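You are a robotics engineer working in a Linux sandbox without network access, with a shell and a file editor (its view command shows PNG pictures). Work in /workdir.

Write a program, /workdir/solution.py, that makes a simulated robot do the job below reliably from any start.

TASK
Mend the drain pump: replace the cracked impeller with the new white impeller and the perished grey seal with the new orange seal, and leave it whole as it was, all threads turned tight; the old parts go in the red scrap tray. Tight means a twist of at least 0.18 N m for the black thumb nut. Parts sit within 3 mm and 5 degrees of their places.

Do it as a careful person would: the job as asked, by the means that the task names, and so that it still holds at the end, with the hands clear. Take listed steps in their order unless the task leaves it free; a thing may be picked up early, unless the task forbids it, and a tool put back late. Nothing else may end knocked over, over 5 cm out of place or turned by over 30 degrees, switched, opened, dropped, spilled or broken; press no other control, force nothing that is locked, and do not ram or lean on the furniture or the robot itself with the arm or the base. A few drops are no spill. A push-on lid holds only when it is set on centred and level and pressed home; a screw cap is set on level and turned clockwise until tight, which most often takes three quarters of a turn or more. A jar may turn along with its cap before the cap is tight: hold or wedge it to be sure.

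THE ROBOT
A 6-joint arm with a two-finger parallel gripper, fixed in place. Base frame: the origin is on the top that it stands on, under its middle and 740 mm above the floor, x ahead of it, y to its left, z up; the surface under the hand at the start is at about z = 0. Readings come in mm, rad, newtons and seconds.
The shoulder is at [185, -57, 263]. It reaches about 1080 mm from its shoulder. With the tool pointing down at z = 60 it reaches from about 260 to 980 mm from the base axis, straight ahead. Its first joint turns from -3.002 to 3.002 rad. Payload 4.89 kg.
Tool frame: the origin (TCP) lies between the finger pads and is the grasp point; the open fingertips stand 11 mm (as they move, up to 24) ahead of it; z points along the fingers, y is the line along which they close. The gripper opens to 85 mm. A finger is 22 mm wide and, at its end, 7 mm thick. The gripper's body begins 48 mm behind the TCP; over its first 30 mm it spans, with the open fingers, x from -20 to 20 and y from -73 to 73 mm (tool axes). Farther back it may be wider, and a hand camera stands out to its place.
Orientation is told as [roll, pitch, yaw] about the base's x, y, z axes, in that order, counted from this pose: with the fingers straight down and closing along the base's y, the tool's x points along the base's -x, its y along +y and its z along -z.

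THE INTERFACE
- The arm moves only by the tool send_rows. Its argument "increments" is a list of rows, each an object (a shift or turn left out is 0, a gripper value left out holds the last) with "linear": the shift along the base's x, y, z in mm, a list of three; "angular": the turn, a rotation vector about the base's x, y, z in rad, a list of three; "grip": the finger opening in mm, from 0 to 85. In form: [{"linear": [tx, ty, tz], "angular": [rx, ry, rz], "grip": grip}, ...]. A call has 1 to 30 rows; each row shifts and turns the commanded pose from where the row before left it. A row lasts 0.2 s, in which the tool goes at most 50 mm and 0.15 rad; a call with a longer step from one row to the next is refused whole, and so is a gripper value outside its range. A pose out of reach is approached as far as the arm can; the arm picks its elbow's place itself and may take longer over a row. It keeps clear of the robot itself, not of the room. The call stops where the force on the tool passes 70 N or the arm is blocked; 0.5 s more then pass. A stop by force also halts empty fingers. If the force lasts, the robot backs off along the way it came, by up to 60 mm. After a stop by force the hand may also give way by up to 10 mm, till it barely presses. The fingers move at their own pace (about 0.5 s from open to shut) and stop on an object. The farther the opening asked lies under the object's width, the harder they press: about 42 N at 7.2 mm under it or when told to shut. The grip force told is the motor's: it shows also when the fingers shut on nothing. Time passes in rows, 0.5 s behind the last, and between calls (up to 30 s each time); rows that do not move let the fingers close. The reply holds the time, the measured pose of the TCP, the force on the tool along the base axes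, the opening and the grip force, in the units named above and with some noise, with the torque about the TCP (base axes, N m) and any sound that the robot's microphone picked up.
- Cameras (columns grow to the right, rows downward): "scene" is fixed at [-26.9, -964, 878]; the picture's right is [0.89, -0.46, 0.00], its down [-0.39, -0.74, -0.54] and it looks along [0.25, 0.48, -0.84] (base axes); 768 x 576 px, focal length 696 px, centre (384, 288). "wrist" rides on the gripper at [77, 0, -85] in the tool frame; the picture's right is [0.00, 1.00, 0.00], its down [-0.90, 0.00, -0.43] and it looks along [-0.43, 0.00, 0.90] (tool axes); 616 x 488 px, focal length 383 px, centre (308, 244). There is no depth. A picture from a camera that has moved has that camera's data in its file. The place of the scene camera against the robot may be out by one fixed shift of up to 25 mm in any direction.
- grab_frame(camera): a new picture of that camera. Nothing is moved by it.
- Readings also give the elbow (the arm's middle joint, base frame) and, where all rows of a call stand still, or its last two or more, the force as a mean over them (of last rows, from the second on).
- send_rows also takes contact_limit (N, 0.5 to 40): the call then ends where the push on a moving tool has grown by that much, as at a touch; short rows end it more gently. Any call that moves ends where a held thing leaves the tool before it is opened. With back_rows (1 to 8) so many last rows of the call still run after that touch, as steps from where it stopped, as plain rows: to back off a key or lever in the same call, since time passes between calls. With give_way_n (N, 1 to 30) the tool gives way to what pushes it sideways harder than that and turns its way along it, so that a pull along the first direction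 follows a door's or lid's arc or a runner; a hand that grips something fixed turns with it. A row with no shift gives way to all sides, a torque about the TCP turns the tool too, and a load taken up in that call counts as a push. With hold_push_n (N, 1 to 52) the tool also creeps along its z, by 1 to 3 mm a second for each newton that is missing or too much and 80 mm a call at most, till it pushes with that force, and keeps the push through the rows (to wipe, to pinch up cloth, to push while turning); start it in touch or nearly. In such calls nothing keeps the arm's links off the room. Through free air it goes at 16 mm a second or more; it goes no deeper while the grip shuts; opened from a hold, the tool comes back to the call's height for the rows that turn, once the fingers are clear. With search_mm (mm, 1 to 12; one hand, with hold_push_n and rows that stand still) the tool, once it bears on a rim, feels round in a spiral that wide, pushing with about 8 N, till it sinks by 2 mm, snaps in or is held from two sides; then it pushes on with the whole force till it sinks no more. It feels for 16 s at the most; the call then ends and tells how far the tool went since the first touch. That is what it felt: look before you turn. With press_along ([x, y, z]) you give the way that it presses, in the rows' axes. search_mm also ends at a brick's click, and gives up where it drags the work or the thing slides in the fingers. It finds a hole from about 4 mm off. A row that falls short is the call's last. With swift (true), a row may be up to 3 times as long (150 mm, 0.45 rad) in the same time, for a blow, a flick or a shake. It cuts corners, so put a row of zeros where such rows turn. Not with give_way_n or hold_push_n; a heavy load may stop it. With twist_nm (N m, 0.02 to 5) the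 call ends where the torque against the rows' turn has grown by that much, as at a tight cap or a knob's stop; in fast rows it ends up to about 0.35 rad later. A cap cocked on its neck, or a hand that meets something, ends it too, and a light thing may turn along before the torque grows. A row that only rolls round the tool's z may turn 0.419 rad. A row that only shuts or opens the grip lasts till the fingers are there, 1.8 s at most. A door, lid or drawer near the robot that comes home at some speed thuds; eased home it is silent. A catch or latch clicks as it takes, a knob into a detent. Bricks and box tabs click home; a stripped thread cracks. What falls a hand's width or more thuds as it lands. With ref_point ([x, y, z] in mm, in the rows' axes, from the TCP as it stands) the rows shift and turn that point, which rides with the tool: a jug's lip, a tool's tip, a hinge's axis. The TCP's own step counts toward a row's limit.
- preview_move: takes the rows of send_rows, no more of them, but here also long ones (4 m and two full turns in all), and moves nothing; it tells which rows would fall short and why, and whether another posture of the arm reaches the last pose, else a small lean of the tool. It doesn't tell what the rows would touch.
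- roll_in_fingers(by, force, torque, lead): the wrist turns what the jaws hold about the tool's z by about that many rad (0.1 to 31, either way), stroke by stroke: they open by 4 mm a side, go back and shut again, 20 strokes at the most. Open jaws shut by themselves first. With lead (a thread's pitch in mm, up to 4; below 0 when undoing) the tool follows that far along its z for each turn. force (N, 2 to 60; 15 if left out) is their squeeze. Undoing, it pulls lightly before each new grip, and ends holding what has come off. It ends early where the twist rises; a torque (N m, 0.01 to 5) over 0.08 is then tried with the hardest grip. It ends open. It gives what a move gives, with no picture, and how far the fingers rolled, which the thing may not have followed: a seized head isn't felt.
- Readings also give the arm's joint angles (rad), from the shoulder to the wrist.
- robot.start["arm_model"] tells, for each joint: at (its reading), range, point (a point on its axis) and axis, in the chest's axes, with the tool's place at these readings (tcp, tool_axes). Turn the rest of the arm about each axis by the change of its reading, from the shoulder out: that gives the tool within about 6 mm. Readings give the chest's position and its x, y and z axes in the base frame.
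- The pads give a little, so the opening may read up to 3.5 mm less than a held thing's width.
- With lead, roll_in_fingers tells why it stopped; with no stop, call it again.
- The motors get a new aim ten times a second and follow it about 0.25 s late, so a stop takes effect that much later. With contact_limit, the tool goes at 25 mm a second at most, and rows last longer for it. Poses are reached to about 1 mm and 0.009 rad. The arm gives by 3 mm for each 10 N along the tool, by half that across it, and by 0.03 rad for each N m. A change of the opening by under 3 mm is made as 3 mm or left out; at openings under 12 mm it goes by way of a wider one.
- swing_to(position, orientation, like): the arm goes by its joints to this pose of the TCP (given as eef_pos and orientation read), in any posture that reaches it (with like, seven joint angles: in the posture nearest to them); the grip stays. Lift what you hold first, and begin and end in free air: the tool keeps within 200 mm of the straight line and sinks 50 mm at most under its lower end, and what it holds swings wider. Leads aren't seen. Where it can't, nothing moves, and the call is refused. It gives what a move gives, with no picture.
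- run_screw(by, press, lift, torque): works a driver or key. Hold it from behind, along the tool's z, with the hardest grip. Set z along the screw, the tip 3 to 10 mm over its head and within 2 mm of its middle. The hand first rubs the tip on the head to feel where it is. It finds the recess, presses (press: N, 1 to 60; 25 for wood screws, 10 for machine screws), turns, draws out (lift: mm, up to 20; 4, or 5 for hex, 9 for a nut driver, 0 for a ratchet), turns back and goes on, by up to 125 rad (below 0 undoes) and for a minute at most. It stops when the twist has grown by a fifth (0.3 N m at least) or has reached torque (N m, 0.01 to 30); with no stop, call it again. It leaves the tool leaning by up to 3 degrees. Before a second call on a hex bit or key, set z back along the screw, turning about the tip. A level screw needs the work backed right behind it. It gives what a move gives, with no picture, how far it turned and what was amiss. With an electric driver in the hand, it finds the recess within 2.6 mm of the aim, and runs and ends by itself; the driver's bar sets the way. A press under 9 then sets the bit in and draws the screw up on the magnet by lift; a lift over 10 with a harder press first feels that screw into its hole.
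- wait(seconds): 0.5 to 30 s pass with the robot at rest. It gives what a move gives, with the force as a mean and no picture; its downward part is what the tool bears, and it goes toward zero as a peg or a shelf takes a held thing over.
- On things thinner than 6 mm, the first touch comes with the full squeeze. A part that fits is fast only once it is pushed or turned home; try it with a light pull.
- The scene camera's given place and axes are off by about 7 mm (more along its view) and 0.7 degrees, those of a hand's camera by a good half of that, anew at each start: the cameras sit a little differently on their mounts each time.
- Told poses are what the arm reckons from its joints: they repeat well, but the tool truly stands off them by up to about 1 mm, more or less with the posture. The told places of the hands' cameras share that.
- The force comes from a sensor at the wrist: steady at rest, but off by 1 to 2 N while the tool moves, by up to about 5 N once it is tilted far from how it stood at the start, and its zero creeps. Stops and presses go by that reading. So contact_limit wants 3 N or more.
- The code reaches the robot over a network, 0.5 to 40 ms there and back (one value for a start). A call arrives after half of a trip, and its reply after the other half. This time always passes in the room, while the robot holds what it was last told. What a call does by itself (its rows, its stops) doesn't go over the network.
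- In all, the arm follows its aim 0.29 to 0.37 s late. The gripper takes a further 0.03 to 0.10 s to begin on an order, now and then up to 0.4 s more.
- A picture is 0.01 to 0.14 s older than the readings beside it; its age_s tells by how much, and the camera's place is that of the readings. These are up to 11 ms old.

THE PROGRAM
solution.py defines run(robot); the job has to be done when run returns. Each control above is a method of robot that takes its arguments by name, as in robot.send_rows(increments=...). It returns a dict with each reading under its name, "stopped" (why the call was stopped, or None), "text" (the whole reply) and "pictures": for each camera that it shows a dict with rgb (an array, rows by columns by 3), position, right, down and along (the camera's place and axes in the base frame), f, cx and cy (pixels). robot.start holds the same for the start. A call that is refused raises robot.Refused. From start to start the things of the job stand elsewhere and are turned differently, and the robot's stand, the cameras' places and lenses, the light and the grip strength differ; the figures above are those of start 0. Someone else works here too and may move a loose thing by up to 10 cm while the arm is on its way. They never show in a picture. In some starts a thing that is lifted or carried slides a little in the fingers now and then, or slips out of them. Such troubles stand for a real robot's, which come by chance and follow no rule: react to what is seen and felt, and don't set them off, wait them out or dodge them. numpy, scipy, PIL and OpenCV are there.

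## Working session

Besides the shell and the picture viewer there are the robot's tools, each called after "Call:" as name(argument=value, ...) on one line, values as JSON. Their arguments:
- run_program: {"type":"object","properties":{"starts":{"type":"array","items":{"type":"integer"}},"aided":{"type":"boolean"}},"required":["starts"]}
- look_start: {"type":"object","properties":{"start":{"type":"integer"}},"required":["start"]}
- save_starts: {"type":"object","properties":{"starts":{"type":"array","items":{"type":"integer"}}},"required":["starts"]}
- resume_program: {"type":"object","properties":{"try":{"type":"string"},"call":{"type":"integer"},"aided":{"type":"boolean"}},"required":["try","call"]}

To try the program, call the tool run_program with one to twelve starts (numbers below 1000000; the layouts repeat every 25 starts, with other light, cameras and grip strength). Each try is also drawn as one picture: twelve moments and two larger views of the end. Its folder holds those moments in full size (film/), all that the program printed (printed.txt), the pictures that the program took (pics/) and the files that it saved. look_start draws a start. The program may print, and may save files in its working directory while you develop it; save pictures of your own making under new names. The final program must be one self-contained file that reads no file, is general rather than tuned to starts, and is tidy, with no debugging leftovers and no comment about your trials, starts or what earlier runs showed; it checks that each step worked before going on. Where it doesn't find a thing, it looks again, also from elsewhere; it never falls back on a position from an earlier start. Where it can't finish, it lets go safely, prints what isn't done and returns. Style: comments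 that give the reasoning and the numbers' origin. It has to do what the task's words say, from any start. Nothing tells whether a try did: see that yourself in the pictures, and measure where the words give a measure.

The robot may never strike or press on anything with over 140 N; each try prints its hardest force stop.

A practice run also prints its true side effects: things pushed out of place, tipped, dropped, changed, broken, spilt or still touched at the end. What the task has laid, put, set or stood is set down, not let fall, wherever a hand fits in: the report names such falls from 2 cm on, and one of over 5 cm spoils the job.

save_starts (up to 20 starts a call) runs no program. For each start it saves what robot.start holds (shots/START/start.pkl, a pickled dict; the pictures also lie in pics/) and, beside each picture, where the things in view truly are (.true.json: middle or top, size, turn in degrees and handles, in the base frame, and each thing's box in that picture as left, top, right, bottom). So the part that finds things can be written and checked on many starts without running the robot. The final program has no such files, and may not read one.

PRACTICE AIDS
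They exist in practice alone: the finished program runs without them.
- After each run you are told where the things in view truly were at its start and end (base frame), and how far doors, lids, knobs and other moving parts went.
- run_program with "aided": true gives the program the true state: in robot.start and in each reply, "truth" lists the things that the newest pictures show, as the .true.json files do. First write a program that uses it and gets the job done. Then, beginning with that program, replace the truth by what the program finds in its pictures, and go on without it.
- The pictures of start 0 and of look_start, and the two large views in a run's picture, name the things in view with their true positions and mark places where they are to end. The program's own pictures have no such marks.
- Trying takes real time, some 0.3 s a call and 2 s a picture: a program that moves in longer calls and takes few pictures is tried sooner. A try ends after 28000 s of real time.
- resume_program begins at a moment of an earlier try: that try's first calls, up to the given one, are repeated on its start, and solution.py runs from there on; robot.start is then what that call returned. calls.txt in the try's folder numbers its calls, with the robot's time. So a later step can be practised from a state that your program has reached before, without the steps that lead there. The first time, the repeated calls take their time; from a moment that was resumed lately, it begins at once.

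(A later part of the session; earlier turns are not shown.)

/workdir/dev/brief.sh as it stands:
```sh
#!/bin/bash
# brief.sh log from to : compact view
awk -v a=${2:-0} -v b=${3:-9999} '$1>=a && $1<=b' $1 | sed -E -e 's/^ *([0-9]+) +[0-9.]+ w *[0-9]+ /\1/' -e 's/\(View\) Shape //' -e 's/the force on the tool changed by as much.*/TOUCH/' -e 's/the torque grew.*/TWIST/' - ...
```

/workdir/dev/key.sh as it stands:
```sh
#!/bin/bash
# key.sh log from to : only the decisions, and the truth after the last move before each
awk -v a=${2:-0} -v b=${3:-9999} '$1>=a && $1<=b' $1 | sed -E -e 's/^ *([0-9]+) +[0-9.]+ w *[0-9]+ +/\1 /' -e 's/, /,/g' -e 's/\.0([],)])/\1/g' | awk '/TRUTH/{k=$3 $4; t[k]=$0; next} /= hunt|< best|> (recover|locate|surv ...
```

Call:
run_program(starts=[25,39,43,32,33,34,35,36,38,41,42,44])

```text
start 25: the program ran to its end; ended at 928 s after 589 calls; force stops 0; side effects: none; picture: runs/026_start25/film.png
truly, at the start (base frame, mm): pump motor middle [246.0, -473.0, 70.0], turned -76.0 degrees; new orange seal middle [366.0, -293.0, 15.0], turned -47.0 degrees; grey pump chamber middle [233.0, -476.0, 110.0], turned -76.0 degrees; new white impeller middle [128.0, -357.0, 21.0], turned -79.0 degrees; black thumb nut middle [233.0, -420.0, 126.0], turned -76.0 degrees; black thumb nut middle [259.0, -525.0, 126.0], turned -76.0 degrees; tray top [192.0, -734.0, 13.0], turned -94.0 degrees; red scrap tray middle [192.0, -734.0, 23.0], turned -94.0 degrees
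truly, at the end (base frame, mm): pump motor middle [246.0, -473.0, 70.0], turned -76.0 degrees; grey pump chamber middle [233.0, -476.0, 110.0], turned -77.0 degrees; new white impeller middle [246.0, -473.0, 100.0], turned -77.0 degrees; black thumb nut middle [233.0, -420.0, 126.0], turned -158.0 degrees; black thumb nut middle [259.0, -525.0, 126.0], turned 64.0 degrees; cracked impeller middle [189.0, -772.0, 25.0], turned -90.0 degrees; perished grey seal middle [194.0, -706.0, 19.0], turned -92.0 degrees; tray top [192.0, -734.0, 13.0], turned -94.0 degrees; pump repair board middle [257.0, -528.0, 5.0], turned -94.0 degrees; drain pump leaflet middle [527.0, -518.0, 133.0], turned -94.0 degrees; red scrap tray middle [192.0, -734.0, 23.0], turned -94.0 degrees
The pump is mended.
t 928 wall 2236 cpu 15 calls 589

start 39: the program ran to its end; ended at 992 s after 607 calls; force stops 0; side effects: none; picture: runs/026_start39/film.png
truly, at the start (base frame, mm): pump motor middle [536.0, -176.0, 70.0], turned -58.0 degrees; new orange seal middle [490.0, -13.0, 15.0], turned -125.0 degrees; grey pump chamber middle [525.0, -183.0, 110.0], turned -58.0 degrees; new white impeller middle [281.0, -46.0, 21.0], turned -113.0 degrees; black thumb nut middle [508.0, -131.0, 126.0], turned -58.0 degrees; black thumb nut middle [565.0, -222.0, 126.0], turned -58.0 degrees; tray top [431.0, -337.0, 13.0], turned 171.0 degrees; red scrap tray middle [431.0, -337.0, 23.0], turned 171.0 degrees
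truly, at the end (base frame, mm): pump motor middle [536.0, -176.0, 70.0], turned -58.0 degrees; grey pump chamber middle [525.0, -183.0, 110.0], turned -58.0 degrees; new white impeller middle [536.0, -176.0, 100.0], turned 122.0 degrees; black thumb nut middle [507.0, -130.0, 126.0], turned 149.0 degrees; black thumb nut middle [565.0, -222.0, 126.0], turned -83.0 degrees; cracked impeller middle [469.0, -342.0, 25.0], turned 0.0 degrees; perished grey seal middle [402.0, -332.0, 19.0], turned -91.0 degrees; tray top [431.0, -336.0, 13.0], turned 171.0 degrees; pump repair board middle [508.0, -218.0, 5.0], turned -48.0 degrees; drain pump leaflet middle [702.0, -7.0, 133.0], turned -50.0 degrees; red scrap tray middle [431.0, -336.0, 23.0], turned 171.0 degrees
The pump is mended.
t 992 wall 2369 cpu 15 calls 607

start 43: the program ran to its end; ended at 940 s after 570 calls; force stops 0; side effects: none; picture: runs/026_start43/film.png
truly, at the start (base frame, mm): pump motor middle [325.0, -405.0, 70.0], turned -106.0 degrees; new orange seal middle [410.0, -202.0, 15.0], turned 89.0 degrees; grey pump chamber middle [312.0, -401.0, 110.0], turned -106.0 degrees; new white impeller middle [296.0, -192.0, 21.0], turned 110.0 degrees; black thumb nut middle [340.0, -353.0, 126.0], turned -106.0 degrees; black thumb nut middle [310.0, -457.0, 126.0], turned -106.0 degrees; tray top [275.0, -672.0, 13.0], turned -86.0 degrees
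truly, at the end (base frame, mm): pump motor middle [325.0, -405.0, 70.0], turned -107.0 degrees; grey pump chamber middle [311.0, -401.0, 110.0], turned -107.0 degrees; new white impeller middle [325.0, -405.0, 100.0], turned 73.0 degrees; black thumb nut middle [340.0, -353.0, 126.0], turned -97.0 degrees; black thumb nut middle [309.0, -456.0, 126.0], turned -170.0 degrees; cracked impeller middle [278.0, -710.0, 25.0], turned -89.0 degrees; perished grey seal middle [273.0, -643.0, 19.0], turned -121.0 degrees; tray top [275.0, -672.0, 13.0], turned -86.0 degrees; pump repair board middle [310.0, -459.0, 5.0], turned -86.0 degrees; drain pump leaflet middle [575.0, -409.0, 133.0], turned -86.0 degrees; red scrap tray middle [275.0, -672.0, 23.0], turned -86.0 degrees
The pump is mended.
t 940 wall 2248 cpu 16 calls 570

start 32: the program ran to its end; ended at 925 s after 585 calls; force stops 0; side effects: none; picture: runs/026_start32/film.png
truly, at the start (base frame, mm): pump motor middle [291.0, -440.0, 70.0], turned -75.0 degrees; new orange seal middle [325.0, -283.0, 15.0], turned 109.0 degrees; grey pump chamber middle [278.0, -443.0, 110.0], turned -75.0 degrees; new white impeller middle [166.0, -534.0, 21.0], turned -28.0 degrees; black thumb nut middle [277.0, -388.0, 126.0], turned -75.0 degrees; black thumb nut middle [305.0, -492.0, 126.0], turned -75.0 degrees; cracked impeller middle [291.0, -440.0, 100.0], turned -75.0 degrees; tray top [253.0, -703.0, 13.0], turned -89.0 degrees; drain pump leaflet middle [569.0, -448.0, 133.0], turned -90.0 degrees; pump repair board middle [300.0, -493.0, 5.0], turned -89.0 degrees
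truly, at the end (base frame, mm): pump motor middle [291.0, -440.0, 70.0], turned -75.0 degrees; grey pump chamber middle [279.0, -444.0, 110.0], turned -76.0 degrees; new white impeller middle [291.0, -440.0, 100.0], turned 15.0 degrees; black thumb nut middle [277.0, -388.0, 126.0], turned 23.0 degrees; black thumb nut middle [305.0, -492.0, 126.0], turned 41.0 degrees; cracked impeller middle [253.0, -741.0, 25.0], turned -90.0 degrees; perished grey seal middle [252.0, -675.0, 19.0], turned -91.0 degrees; tray top [253.0, -703.0, 13.0], turned -89.0 degrees; pump repair board middle [301.0, -493.0, 5.0], turned -89.0 degrees; drain pump leaflet middle [569.0, -448.0, 133.0], turned -90.0 degrees; red scrap tray middle [253.0, -703.0, 23.0], turned -89.0 degrees
The pump is mended.
t 925 wall 2234 cpu 15 calls 585

start 33: the program ran to its end; ended at 898 s after 621 calls; force stops 0; side effects: none; picture: runs/026_start33/film.png
truly, at the start (base frame, mm): pump motor middle [238.0, -534.0, 70.0], turned -107.0 degrees; new orange seal middle [322.0, -377.0, 15.0], turned 37.0 degrees; grey pump chamber middle [225.0, -530.0, 110.0], turned -107.0 degrees; new white impeller middle [143.0, -309.0, 21.0], turned 140.0 degrees; black thumb nut middle [254.0, -482.0, 126.0], turned -107.0 degrees; black thumb nut middle [222.0, -586.0, 126.0], turned -107.0 degrees; tray top [155.0, -746.0, 13.0], turned -93.0 degrees; pump repair board middle [216.0, -539.0, 5.0], turned -93.0 degrees; red scrap tray middle [155.0, -746.0, 23.0], turned -93.0 degrees
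truly, at the end (base frame, mm): pump motor middle [238.0, -534.0, 70.0], turned -107.0 degrees; grey pump chamber middle [225.0, -531.0, 110.0], turned -107.0 degrees; new white impeller middle [238.0, -534.0, 100.0], turned 164.0 degrees; black thumb nut middle [254.0, -482.0, 126.0], turned 46.0 degrees; black thumb nut middle [223.0, -586.0, 126.0], turned -170.0 degrees; cracked impeller middle [154.0, -784.0, 25.0], turned -90.0 degrees; perished grey seal middle [157.0, -719.0, 19.0], turned -122.0 degrees; tray top [155.0, -746.0, 13.0], turned -93.0 degrees; pump repair board middle [216.0, -539.0, 5.0], turned -93.0 degrees; drain pump leaflet middle [498.0, -458.0, 133.0], turned -92.0 degrees; red scrap tray middle [155.0, -746.0, 23.0], turned -93.0 degrees
The pump is mended.
t 898 wall 2172 cpu 15 calls 621

start 34: the program ran to its end; ended at 968 s after 581 calls; force stops 0; side effects: none; picture: runs/026_start34/film.png
truly, at the start (base frame, mm): pump motor middle [327.0, -571.0, 70.0], turned -97.0 degrees; new orange seal middle [357.0, -416.0, 15.0], turned -43.0 degrees; grey pump chamber middle [314.0, -570.0, 110.0], turned -97.0 degrees; new white impeller middle [174.0, -344.0, 21.0], turned -145.0 degrees; black thumb nut middle [334.0, -518.0, 126.0], turned -97.0 degrees; black thumb nut middle [321.0, -625.0, 126.0], turned -97.0 degrees; tray top [199.0, -771.0, 13.0], turned -93.0 degrees; drain pump leaflet middle [548.0, -532.0, 133.0], turned -95.0 degrees
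truly, at the end (base frame, mm): pump motor middle [328.0, -571.0, 70.0], turned -97.0 degrees; grey pump chamber middle [315.0, -571.0, 110.0], turned -97.0 degrees; new white impeller middle [328.0, -571.0, 100.0], turned -98.0 degrees; black thumb nut middle [334.0, -518.0, 126.0], turned 89.0 degrees; black thumb nut middle [321.0, -625.0, 126.0], turned 20.0 degrees; cracked impeller middle [197.0, -809.0, 25.0], turned -90.0 degrees; perished grey seal middle [200.0, -743.0, 19.0], turned -122.0 degrees; tray top [199.0, -771.0, 13.0], turned -93.0 degrees; pump repair board middle [259.0, -564.0, 5.0], turned -93.0 degrees; drain pump leaflet middle [548.0, -532.0, 133.0], turned -95.0 degrees; red scrap tray middle [199.0, -771.0, 23.0], turned -93.0 degrees
Mishap: the picture doesn't show the chamber.
The pump is mended.
t 968 wall 2289 cpu 32 calls 581

start 35: the program ran to its end; ended at 944 s after 570 calls; force stops 0; side effects: none; picture: runs/026_start35/film.png
truly, at the start (base frame, mm): pump motor middle [232.0, -447.0, 70.0], turned -89.0 degrees; new orange seal middle [368.0, -440.0, 15.0], turned -121.0 degrees; grey pump chamber middle [218.0, -448.0, 110.0], turned -89.0 degrees; new white impeller middle [400.0, -210.0, 21.0], turned 61.0 degrees; black thumb nut middle [231.0, -393.0, 126.0], turned -89.0 degrees; black thumb nut middle [233.0, -501.0, 126.0], turned -89.0 degrees; tray top [211.0, -691.0, 13.0], turned -91.0 degrees
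truly, at the end (base frame, mm): pump motor middle [232.0, -447.0, 70.0], turned -89.0 degrees; grey pump chamber middle [218.0, -448.0, 110.0], turned -89.0 degrees; new white impeller middle [232.0, -447.0, 100.0], turned 2.0 degrees; black thumb nut middle [230.0, -393.0, 126.0], turned 91.0 degrees; black thumb nut middle [233.0, -501.0, 126.0], turned -100.0 degrees; cracked impeller middle [209.0, -729.0, 25.0], turned -89.0 degrees; perished grey seal middle [212.0, -663.0, 19.0], turned -92.0 degrees; tray top [211.0, -691.0, 13.0], turned -91.0 degrees; pump repair board middle [266.0, -482.0, 5.0], turned -91.0 degrees; drain pump leaflet middle [535.0, -458.0, 133.0], turned -91.0 degrees; red scrap tray middle [211.0, -691.0, 23.0], turned -91.0 degrees
The pump is mended.
t 944 wall 2252 cpu 16 calls 570

start 36: the program ran to its end; ended at 1105 s after 808 calls; force stops 0; side effects: none; picture: runs/026_start36/film.png
truly, at the start (base frame, mm): pump motor middle [266.0, -472.0, 70.0], turned -59.0 degrees; new orange seal middle [249.0, -310.0, 15.0], turned -120.0 degrees; grey pump chamber middle [255.0, -478.0, 110.0], turned -59.0 degrees; new white impeller middle [123.0, -332.0, 21.0], turned -37.0 degrees; black thumb nut middle [238.0, -425.0, 126.0], turned -59.0 degrees; black thumb nut middle [294.0, -518.0, 126.0], turned -59.0 degrees; tray top [167.0, -683.0, 13.0], turned -93.0 degrees; red scrap tray middle [167.0, -683.0, 23.0], turned -93.0 degrees
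truly, at the end (base frame, mm): pump motor middle [266.0, -472.0, 70.0], turned -59.0 degrees; grey pump chamber middle [255.0, -479.0, 110.0], turned -59.0 degrees; new white impeller middle [266.0, -472.0, 100.0], turned -58.0 degrees; black thumb nut middle [238.0, -425.0, 126.0], turned 108.0 degrees; black thumb nut middle [294.0, -518.0, 126.0], turned 69.0 degrees; cracked impeller middle [166.0, -722.0, 25.0], turned -91.0 degrees; perished grey seal middle [168.0, -656.0, 19.0], turned -60.0 degrees; tray top [167.0, -683.0, 13.0], turned -93.0 degrees; pump repair board middle [228.0, -476.0, 5.0], turned -93.0 degrees; drain pump leaflet middle [512.0, -494.0, 133.0], turned -95.0 degrees; red scrap tray middle [167.0, -683.0, 23.0], turned -93.0 degrees
Mishap: the picture doesn't show the chamber.
The pump is mended.
t 1105 wall 2536 cpu 41 calls 808

start 38: the program ran to its end; ended at 938 s after 595 calls; force stops 0; side effects: none; picture: runs/026_start38/film.png
truly, at the start (base frame, mm): pump motor middle [279.0, -423.0, 70.0], turned -113.0 degrees; new orange seal middle [371.0, -241.0, 15.0], turned 9.0 degrees; grey pump chamber middle [266.0, -418.0, 110.0], turned -113.0 degrees; new white impeller middle [133.0, -392.0, 21.0], turned -17.0 degrees; black thumb nut middle [300.0, -374.0, 126.0], turned -113.0 degrees; black thumb nut middle [257.0, -473.0, 126.0], turned -113.0 degrees; tray top [226.0, -691.0, 13.0], turned -88.0 degrees; red scrap tray middle [226.0, -691.0, 23.0], turned -88.0 degrees; pump repair board middle [270.0, -479.0, 5.0], turned -88.0 degrees
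truly, at the end (base frame, mm): pump motor middle [278.0, -424.0, 70.0], turned -113.0 degrees; grey pump chamber middle [266.0, -419.0, 110.0], turned -114.0 degrees; new white impeller middle [278.0, -424.0, 100.0], turned -23.0 degrees; black thumb nut middle [300.0, -374.0, 126.0], turned -113.0 degrees; black thumb nut middle [257.0, -473.0, 126.0], turned 155.0 degrees; cracked impeller middle [228.0, -729.0, 25.0], turned -60.0 degrees; perished grey seal middle [225.0, -663.0, 19.0], turned -120.0 degrees; tray top [226.0, -691.0, 13.0], turned -88.0 degrees; pump repair board middle [270.0, -479.0, 5.0], turned -88.0 degrees; drain pump leaflet middle [547.0, -376.0, 133.0], turned -86.0 degrees; red scrap tray middle [226.0, -691.0, 23.0], turned -88.0 degrees
Mishap: the cracked impeller didn't come to rest where it should.
The pump is mended.
t 938 wall 2250 cpu 16 calls 595

start 41: the program ran to its end; ended at 1018 s after 612 calls; force stops 0; side effects: none; picture: runs/026_start41/film.png
truly, at the start (base frame, mm): pump motor middle [550.0, -291.0, 70.0], turned -45.0 degrees; new orange seal middle [423.0, -89.0, 15.0], turned -151.0 degrees; grey pump chamber middle [540.0, -300.0, 110.0], turned -45.0 degrees; new white impeller middle [450.0, -405.0, 21.0], turned 30.0 degrees; black thumb nut middle [511.0, -253.0, 126.0], turned -45.0 degrees; black thumb nut middle [588.0, -329.0, 126.0], turned -45.0 degrees; tray top [586.0, -503.0, 13.0], turned -46.0 degrees; drain pump leaflet middle [630.0, -69.0, 133.0], turned -47.0 degrees
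truly, at the end (base frame, mm): pump motor middle [550.0, -290.0, 70.0], turned -45.0 degrees; grey pump chamber middle [541.0, -300.0, 110.0], turned -45.0 degrees; new white impeller middle [550.0, -290.0, 100.0], turned 46.0 degrees; black thumb nut middle [512.0, -252.0, 126.0], turned 179.0 degrees; black thumb nut middle [589.0, -328.0, 126.0], turned 74.0 degrees; cracked impeller middle [614.0, -531.0, 25.0], turned -60.0 degrees; perished grey seal middle [568.0, -484.0, 19.0], turned -62.0 degrees; tray top [586.0, -503.0, 13.0], turned -46.0 degrees; pump repair board middle [477.0, -317.0, 5.0], turned -46.0 degrees; drain pump leaflet middle [630.0, -69.0, 133.0], turned -47.0 degrees; red scrap tray middle [586.0, -503.0, 23.0], turned -46.0 degrees
Mishap: the hand doesn't get to the pump.
The pump is mended.
t 1018 wall 2325 cpu 16 calls 612

start 42: the program ran to its end; ended at 915 s after 560 calls; force stops 0; side effects: none; picture: runs/026_start42/film.png
truly, at the start (base frame, mm): pump motor middle [346.0, -428.0, 70.0], turned -115.0 degrees; new orange seal middle [419.0, -228.0, 15.0], turned 43.0 degrees; grey pump chamber middle [334.0, -423.0, 110.0], turned -115.0 degrees; new white impeller middle [319.0, -199.0, 21.0], turned 173.0 degrees; black thumb nut middle [369.0, -379.0, 126.0], turned -115.0 degrees; black thumb nut middle [323.0, -477.0, 126.0], turned -115.0 degrees; tray top [297.0, -689.0, 13.0], turned -85.0 degrees; pump repair board middle [329.0, -476.0, 5.0], turned -85.0 degrees
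truly, at the end (base frame, mm): pump motor middle [346.0, -428.0, 70.0], turned -115.0 degrees; grey pump chamber middle [334.0, -423.0, 110.0], turned -115.0 degrees; new white impeller middle [346.0, -428.0, 100.0], turned 156.0 degrees; black thumb nut middle [369.0, -379.0, 126.0], turned 37.0 degrees; black thumb nut middle [323.0, -477.0, 126.0], turned -178.0 degrees; cracked impeller middle [300.0, -727.0, 25.0], turned -90.0 degrees; perished grey seal middle [294.0, -663.0, 19.0], turned -121.0 degrees; tray top [297.0, -689.0, 13.0], turned -85.0 degrees; pump repair board middle [329.0, -476.0, 5.0], turned -85.0 degrees; drain pump leaflet middle [595.0, -424.0, 133.0], turned -85.0 degrees; red scrap tray middle [297.0, -689.0, 23.0], turned -85.0 degrees
The pump is mended.
t 915 wall 2208 cpu 17 calls 560

start 44: the program ran to its end; ended at 917 s after 566 calls; force stops 0; side effects: none; picture: runs/026_start44/film.png
truly, at the start (base frame, mm): pump motor middle [322.0, -537.0, 70.0], turned -64.0 degrees; new orange seal middle [403.0, -336.0, 15.0], turned -66.0 degrees; grey pump chamber middle [310.0, -543.0, 110.0], turned -64.0 degrees; new white impeller middle [211.0, -377.0, 21.0], turned 148.0 degrees; black thumb nut middle [298.0, -489.0, 126.0], turned -64.0 degrees; black thumb nut middle [346.0, -586.0, 126.0], turned -64.0 degrees; tray top [275.0, -747.0, 13.0], turned -86.0 degrees
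truly, at the end (base frame, mm): pump motor middle [322.0, -537.0, 70.0], turned -64.0 degrees; grey pump chamber middle [310.0, -543.0, 110.0], turned -65.0 degrees; new white impeller middle [322.0, -537.0, 100.0], turned 116.0 degrees; black thumb nut middle [298.0, -489.0, 126.0], turned -176.0 degrees; black thumb nut middle [345.0, -586.0, 126.0], turned 81.0 degrees; cracked impeller middle [278.0, -785.0, 25.0], turned -90.0 degrees; perished grey seal middle [272.0, -718.0, 19.0], turned -68.0 degrees; tray top [275.0, -747.0, 13.0], turned -86.0 degrees; pump repair board middle [311.0, -534.0, 5.0], turned -86.0 degrees; drain pump leaflet middle [577.0, -444.0, 133.0], turned -86.0 degrees; red scrap tray middle [275.0, -747.0, 23.0], turned -86.0 degrees
The pump is mended.
t 917 wall 2194 cpu 16 calls 566
```

```bash
cd /workdir; for s in 38 41; do f=runs/026_start$s/log.txt; n=$(grep " ! " $f | head -1 | awk '{print $1}'); echo == $s; W=200 dev/brief.sh $f $((n-22)) $((n+1)); done
```

```text
== 38
172    . 3r [39.2,-534.9,200.9] [0.003,0.005,-1.567] F[-0.1,-0.1,-0.5] Tz-0.01 g42.8/0 j-0.29   
173    . 8r [278.5,-423.0,199.6] [0.0,0.0,-1.972] F[0.1,-0.5,0.0] Tz0.01 g25.7/0 j0.59   
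174    . 4r [278.7,-423.2,167.0] [0.0,-0.002,-1.972] F[0.3,-0.3,0.3] Tz0.02 g25.7/0 j0.59   
175     = fit <279.0 -422.9 0.0 y-1.975 l0.000> -> (<278.9 -422.6 0.0 y-1.974 l0.000>,0.87)
175  < view_of View
175  > on_seat cracked impeller View
175   = fit <278.9 -422.6 88.0 y-1.974 l0.000> (0.30,0.30,2,0,0,0) -> (<278.8 -422.8 88.2 y-1.974 l0.000>,0.93)
175   = fit <278.9 -422.6 91.0 y-1.974 l0.000> (0.30,0.30,2,0,0,0) -> (<278.8 -422.8 88.2 y-1.974 l0.000>,0.93)
175   = fit <278.8 -422.8 88.2 y-1.965 l0.000> (0.30,0.30,0,0,0,0.02) -> (<278.8 -422.8 88.2 y-1.975 l0.000>,0.96)
175  < on_seat <278.8 -422.8 88.2 y-1.975 l0.000>
175  > close_on cracked impeller Grasp <278.8 -422.8 127.2 y-1.975 l0.000>v <278.8 -422.8 88.2 y-1.975 l0.000>
176    . 8r [279.0,-423.4,135.0] [0.0,-0.002,-1.981] F[0.3,0.2,0.7] Tz0.02 g25.7/0 j0.60   
177    . 2r [278.9,-423.3,129.9] [0.0,0.0,-1.972] F[-0.3,-0.4,0.2] Tz0.02 g25.7/0 j0.59   
178    . 2r [279.3,-422.2,127.7] [0.0,-0.002,-1.972] F[-0.4,0.1,0.2] Tz0.02 g25.7/0 j0.60   
179   . 2r [279.2,-422.0,127.7] [0.0,0.003,-1.976] F[1.73,0.28,0.41] Tz0.03 g14.8/28 j0.60   
180   . 2r [279.2,-422.1,127.7] [0.0,0.007,-1.976] F[1.16,1.99,0.72] Tz0.01 g14.8/48 j0.60   
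180   > lift cracked impeller Grasp <278.8 -422.8 88.2 y-1.975 l0.000>
181     = fit <-1.1 0.0 39.5 y-0.001 l0.007>v (1,0.50,0,0,0,0) -> (<-1.1 0.1 39.5 y-0.001 l0.007>v,0.79)
181     = fit <-1.1 0.1 39.5 y-0.010 l0.007>v (0.30,0.30,0,0,0,0.02) -> (<-1.1 0.1 39.5 y-0.002 l0.007>v,0.84)
182     . 10r [279.1,-422.8,152.2] [0.002,0.003,-1.976] F[0.4,-0.1,-0.9] Tz0.00 g14.8/49 j0.60   {'heard': 'pop'}
182    < feel False
182 > lay_in_tray -38
183   . preview ok
183  < best (<228.4 -728.0 52.5 y-1.573 l0.006>v)
183  > line_up scrap tray
184   . 3r [278.8,-422.4,200.8] [0.0,0.003,-1.976] F[0.7,0.3,-0.7] Tz0.01 g14.8/49 j0.60   
185   . 9r [228.0,-728.5,200.9] [0.005,0.007,-1.574] F[-0.2,-0.3,0.1] Tz0.01 g14.8/48 j0.05   
186   . 3r [227.8,-728.5,172.2] [-0.007,0.004,-1.574] F[0.0,-0.1,-0.4] Tz0.02 g14.8/49 j0.05   
187    = fit <-1.1 0.1 39.5 y-0.002 l0.007>v (1,0.50,0,0,0,0) -> (<-1.2 -0.4 39.5 y-0.002 l0.007>v,0.69)
187    = fit <0.7 0.1 36.5 y-0.002 l0.007>v (2,1,2,0.02,0.05,0) -> (<-0.6 -0.3 39.1 y-0.002 l0.021>v,0.79)
187    = fit <-0.1 -0.5 36.3 y-0.002 l0.107>v (2,1,2,0.02,0.05,0) -> (<1.3 -0.2 32.5 y-0.002 l0.159>v,0.87)
187    = fit <-1.5 -0.5 42.5 y-0.002 l0.093>v (2,1,2,0.02,0.05,0) -> (<-0.6 -0.3 39.1 y-0.002 l0.021>v,0.79)
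187    = fit <-1.1 -0.5 39.5 y-0.002 l0.007>v (2,1,2,0.02,0.05,0) -> (<-0.6 -0.3 39.1 y-0.002 l0.021>v,0.79)
187    = fit <1.3 -0.2 32.5 y-0.011 l0.159>v (0.30,0.30,0,0,0,0.02) -> (<1.3 -0.2 32.5 y-0.004 l0.159>v,0.86)
187    = fit <227.2 -690.8 9.0 y1.605 l0.000> -> (<226.7 -690.3 9.0 y1.604 l0.000>,1.00)
188   . 3r [228.5,-728.7,223.6] [-0.007,0.002,-1.574] F[0.1,-0.4,-0.2] Tz0.02 g14.8/49 j0.05   
189   . 3r [226.3,-753.4,223.7] [0.021,0.162,-1.572] F[0.3,0.2,0.2] Tz0.02 g14.8/49 j0.04   
190   . 7r [225.5,-754.0,163.9] [0.01,0.157,-1.574] F[0.1,-0.3,0.3] Tz0.02 g14.8/49 j0.04   
191    = fit <1.3 -0.2 32.5 y-0.004 l0.159>v (1,0.50,0,0,0,0) -> (<1.9 0.0 32.5 y-0.004 l0.159>v,0.81)
191    = fit <1.9 0.0 32.5 y0.016 l0.159>v (0.30,0.30,0,0,0,0.02) -> (<1.9 0.1 32.5 y-0.002 l0.159>v,0.84)
191    = fit <226.7 -690.3 9.0 y1.604 l0.000> -> (<227.1 -690.0 9.0 y1.604 l0.000>,1.00)
192  . 8r [227.1,-742.0,93.8] [0.01,0.157,-1.573] F[0.2,0.7,-0.1] Tz0.02 g14.8/49 j0.04   
192  > set_down <228.4 -728.0 13.0 y-1.571 l0.001> tray
193    . 10r [227.8,-735.3,55.9] [0.01,0.155,-1.573] F[0.3,0.2,0.2] Tz0.03 g14.8/49 j0.04   
194    . 2r [227.8,-735.2,55.0] [0.01,0.157,-1.573] F[0.2,-0.1,0.9] Tz0.03 g14.8/49 j0.04 in row 2: TOUCH
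194   < lower True
194  ! set_down Mishap("the cracked impeller didn't come to rest where it should")
194 ! lay_in_tray Mishap("the cracked impeller didn't come to rest where it should")
194! discard Mishap("the cracked impeller didn't come to rest where it should")
194> recover Mishap
194 > withdraw 
195  . 5r [227.6,-734.9,200.0] [0.01,0.157,-1.573] F[1.1,0.5,-0.3] Tz0.03 g14.8/49 j0.04   
195 > survey 
== 41
138    . 1r [670.0,-389.9,39.2] [0.014,0.011,1.801] F[0.36,0.16,0.25] Tz-0.01 g36.4/0 j-2.55   
139    . 4r [670.7,-389.5,74.4] [0.012,0.012,1.801] F[0.3,0.0,-0.6] Tz-0.01 g36.4/0 j-2.55   
140    = fit <670.3 -390.6 9.0 y-1.047 l0.000> -> (<670.5 -389.6 9.0 y-1.048 l0.000>,0.75)
140> put_aside chamber
140 > lift_off chamber
140  > view_of chamber
140   > line_up pump 45
141    . 4r [671.2,-389.5,202.7] [0.014,0.012,1.801] F[0.1,-0.4,-0.7] Tz-0.02 g36.4/0 j-2.55   
142    . 9r [549.9,-289.8,201.9] [-0.004,-0.004,0.799] F[0.3,-0.5,-0.7] Tz-0.01 g45.5/0 j-1.57   
143    . 1r [550.0,-290.9,193.2] [0.003,0.004,0.801] F[0.1,0.3,-0.1] Tz-0.01 g45.5/0 j-1.57   
144     = fit <550.1 -290.4 0.0 y-0.772 l0.000> -> (<549.9 -290.4 0.0 y-0.772 l0.000>,0.87)
145    . 2r [550.0,-290.8,200.2] [0.003,0.002,0.801] F[0.3,0.1,-0.7] Tz-0.02 g45.5/0 j-1.57   
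146    . 24r [550.2,-291.3,200.4] [-0.005,-0.003,-2.344] F[0.2,0.5,-0.2] Tz0.00 g45.5/0 j1.57   
147    . 1r [549.3,-290.2,192.8] [0.002,0.004,-2.344] F[0.2,0.1,0.1] Tz0.00 g45.5/0 j1.57   
148     = fit <549.9 -290.4 0.0 y-0.772 l0.000> -> (<550.3 -290.6 0.0 y-0.774 l0.000>,0.94)
149    . 2r [549.1,-290.0,200.9] [0.002,0.004,-2.344] F[0.8,-1.0,-1.1] Tz-0.01 g45.5/0 j1.57   
150    . 24r [551.5,-290.3,200.6] [0.003,-0.004,0.799] F[0.7,0.1,0.3] Tz-0.01 g45.5/0 j-1.57   
151    . 1r [550.2,-290.3,192.7] [-0.002,0.003,0.798] F[-0.3,-0.1,0.8] Tz-0.01 g45.5/0 j-1.57   
152     = fit <550.3 -290.6 0.0 y-0.774 l0.000> -> (<550.1 -290.3 0.0 y-0.771 l0.000>,0.90)
153    . 2r [550.2,-290.2,200.5] [-0.002,0.003,0.798] F[-0.2,-0.3,-0.6] Tz-0.02 g45.5/0 j-1.57   
154    . 24r [550.3,-290.4,200.2] [-0.002,-0.003,-2.346] F[0.2,0.3,-0.2] Tz-0.01 g45.5/0 j1.57   
155    . 1r [550.2,-290.4,193.2] [0.005,0.002,-2.335] F[0.2,-0.6,-0.1] Tz0.00 g45.5/0 j1.56   
156     = fit <550.1 -290.3 0.0 y-0.771 l0.000> -> (<550.2 -290.6 0.0 y-0.773 l0.000>,0.92)
157    . 2r [550.3,-290.4,200.8] [0.005,0.002,-2.335] F[0.7,0.0,-0.9] Tz-0.01 g45.5/0 j1.56   
158    . 24r [550.7,-290.6,200.5] [0.0,-0.002,0.793] F[0.3,0.5,-0.2] Tz-0.01 g45.5/0 j-1.56   
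159    . 1r [549.5,-290.3,192.6] [0.0,-0.002,0.799] F[0.2,0.8,-0.4] Tz-0.01 g45.5/0 j-1.57   
160     = fit <550.2 -290.6 0.0 y-0.773 l0.000> -> (<550.1 -290.4 0.0 y-0.771 l0.000>,0.91)
160   ! line_up Mishap("the hand doesn't get to the pump")
160  ! view_of Mishap("the hand doesn't get to the pump")
160 ! lift_off Mishap("the hand doesn't get to the pump")
160! put_aside Mishap("the hand doesn't get to the pump")
160> recover Mishap
160 > withdraw 
161  . 1r [549.5,-290.3,192.6] [0.0,-0.002,0.799] F[0.12,0.6,-0.51] Tz-0.01 g51.7/0 j-1.57   
```

```bash
cd /workdir; f=runs/026_start36/log.txt; n=$(grep " ! " $f | head -1 | awk '{print $1}'); dev/key.sh $f $((n-3)) $((n+260)) | cut -c1-200 | head -70; grep -c preview $f runs/026_start33/log.txt
```

```text
417 ! put_on Lost("the picture doesn't show the chamber")
417 > recover Lost
419 > locate chamber
427 = hunt <-89.0 -631.1 0.2 y-1.540 l0.002> 1.23 cpu 8
447 = hunt <-88.9 -631.0 0.4 y-1.540 l0.003> 1.32 cpu 7
447 > put_on chamber
488 < best (<-82.0 -630.7 76.1 y0.030 l0.450>v,Grasp)
492 > close_on chamber Grasp <-82.3 -630.4 76.1 y0.032 l0.450>v <-89.1 -630.6 0.0 y-1.539 l0.000>
499 > park 
500 < best (<4.4 -448.0 76.2 y-0.527 l0.452>v)
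504 > set_down <-2.1 -444.2 -0.0 y-2.094 l0.000> loose
532 < best (<2.0 -446.1 77.0 y2.620 l0.300>v,Grasp)
537 > close_on chamber Grasp <1.9 -446.4 77.0 y2.619 l0.300>v <-2.1 -444.0 -0.0 y-2.094 l0.000>
544 > park 
545 < best (<325.9 -220.1 85.3 y-3.141 l0.295>v)
549 > set_down <321.9 -220.2 9.0 y-1.571 l0.000> loose
558 < best (<321.9 -220.4 86.7 y-0.004 l0.000>v,Grasp)
563 > close_on chamber Grasp <321.9 -220.3 86.7 y0.002 l0.000>v <321.9 -220.3 9.0 y-1.569 l0.000>
570 > insert chamber 115
593 > put_on first thumb nut
594 < best (<306.7 -631.7 39.0 y-2.618 l0.000>v,Grasp)
598 > close_on first thumb nut Grasp <307.0 -631.7 39.0 y-2.617 l0.000>v <307.0 -631.7 9.0 y-1.570 l0.000>
605 > insert first thumb nut 131.00
654 > put_on second thumb nut
655 < best (<338.5 -344.6 39.0 y2.618 l0.000>v,Grasp)
659 > close_on second thumb nut Grasp <338.6 -344.6 39.0 y2.619 l0.000>v <338.6 -344.6 9.0 y-3.141 l0.000>
666 > insert second thumb nut 131.00
runs/026_start36/log.txt:158
runs/026_start33/log.txt:59
```

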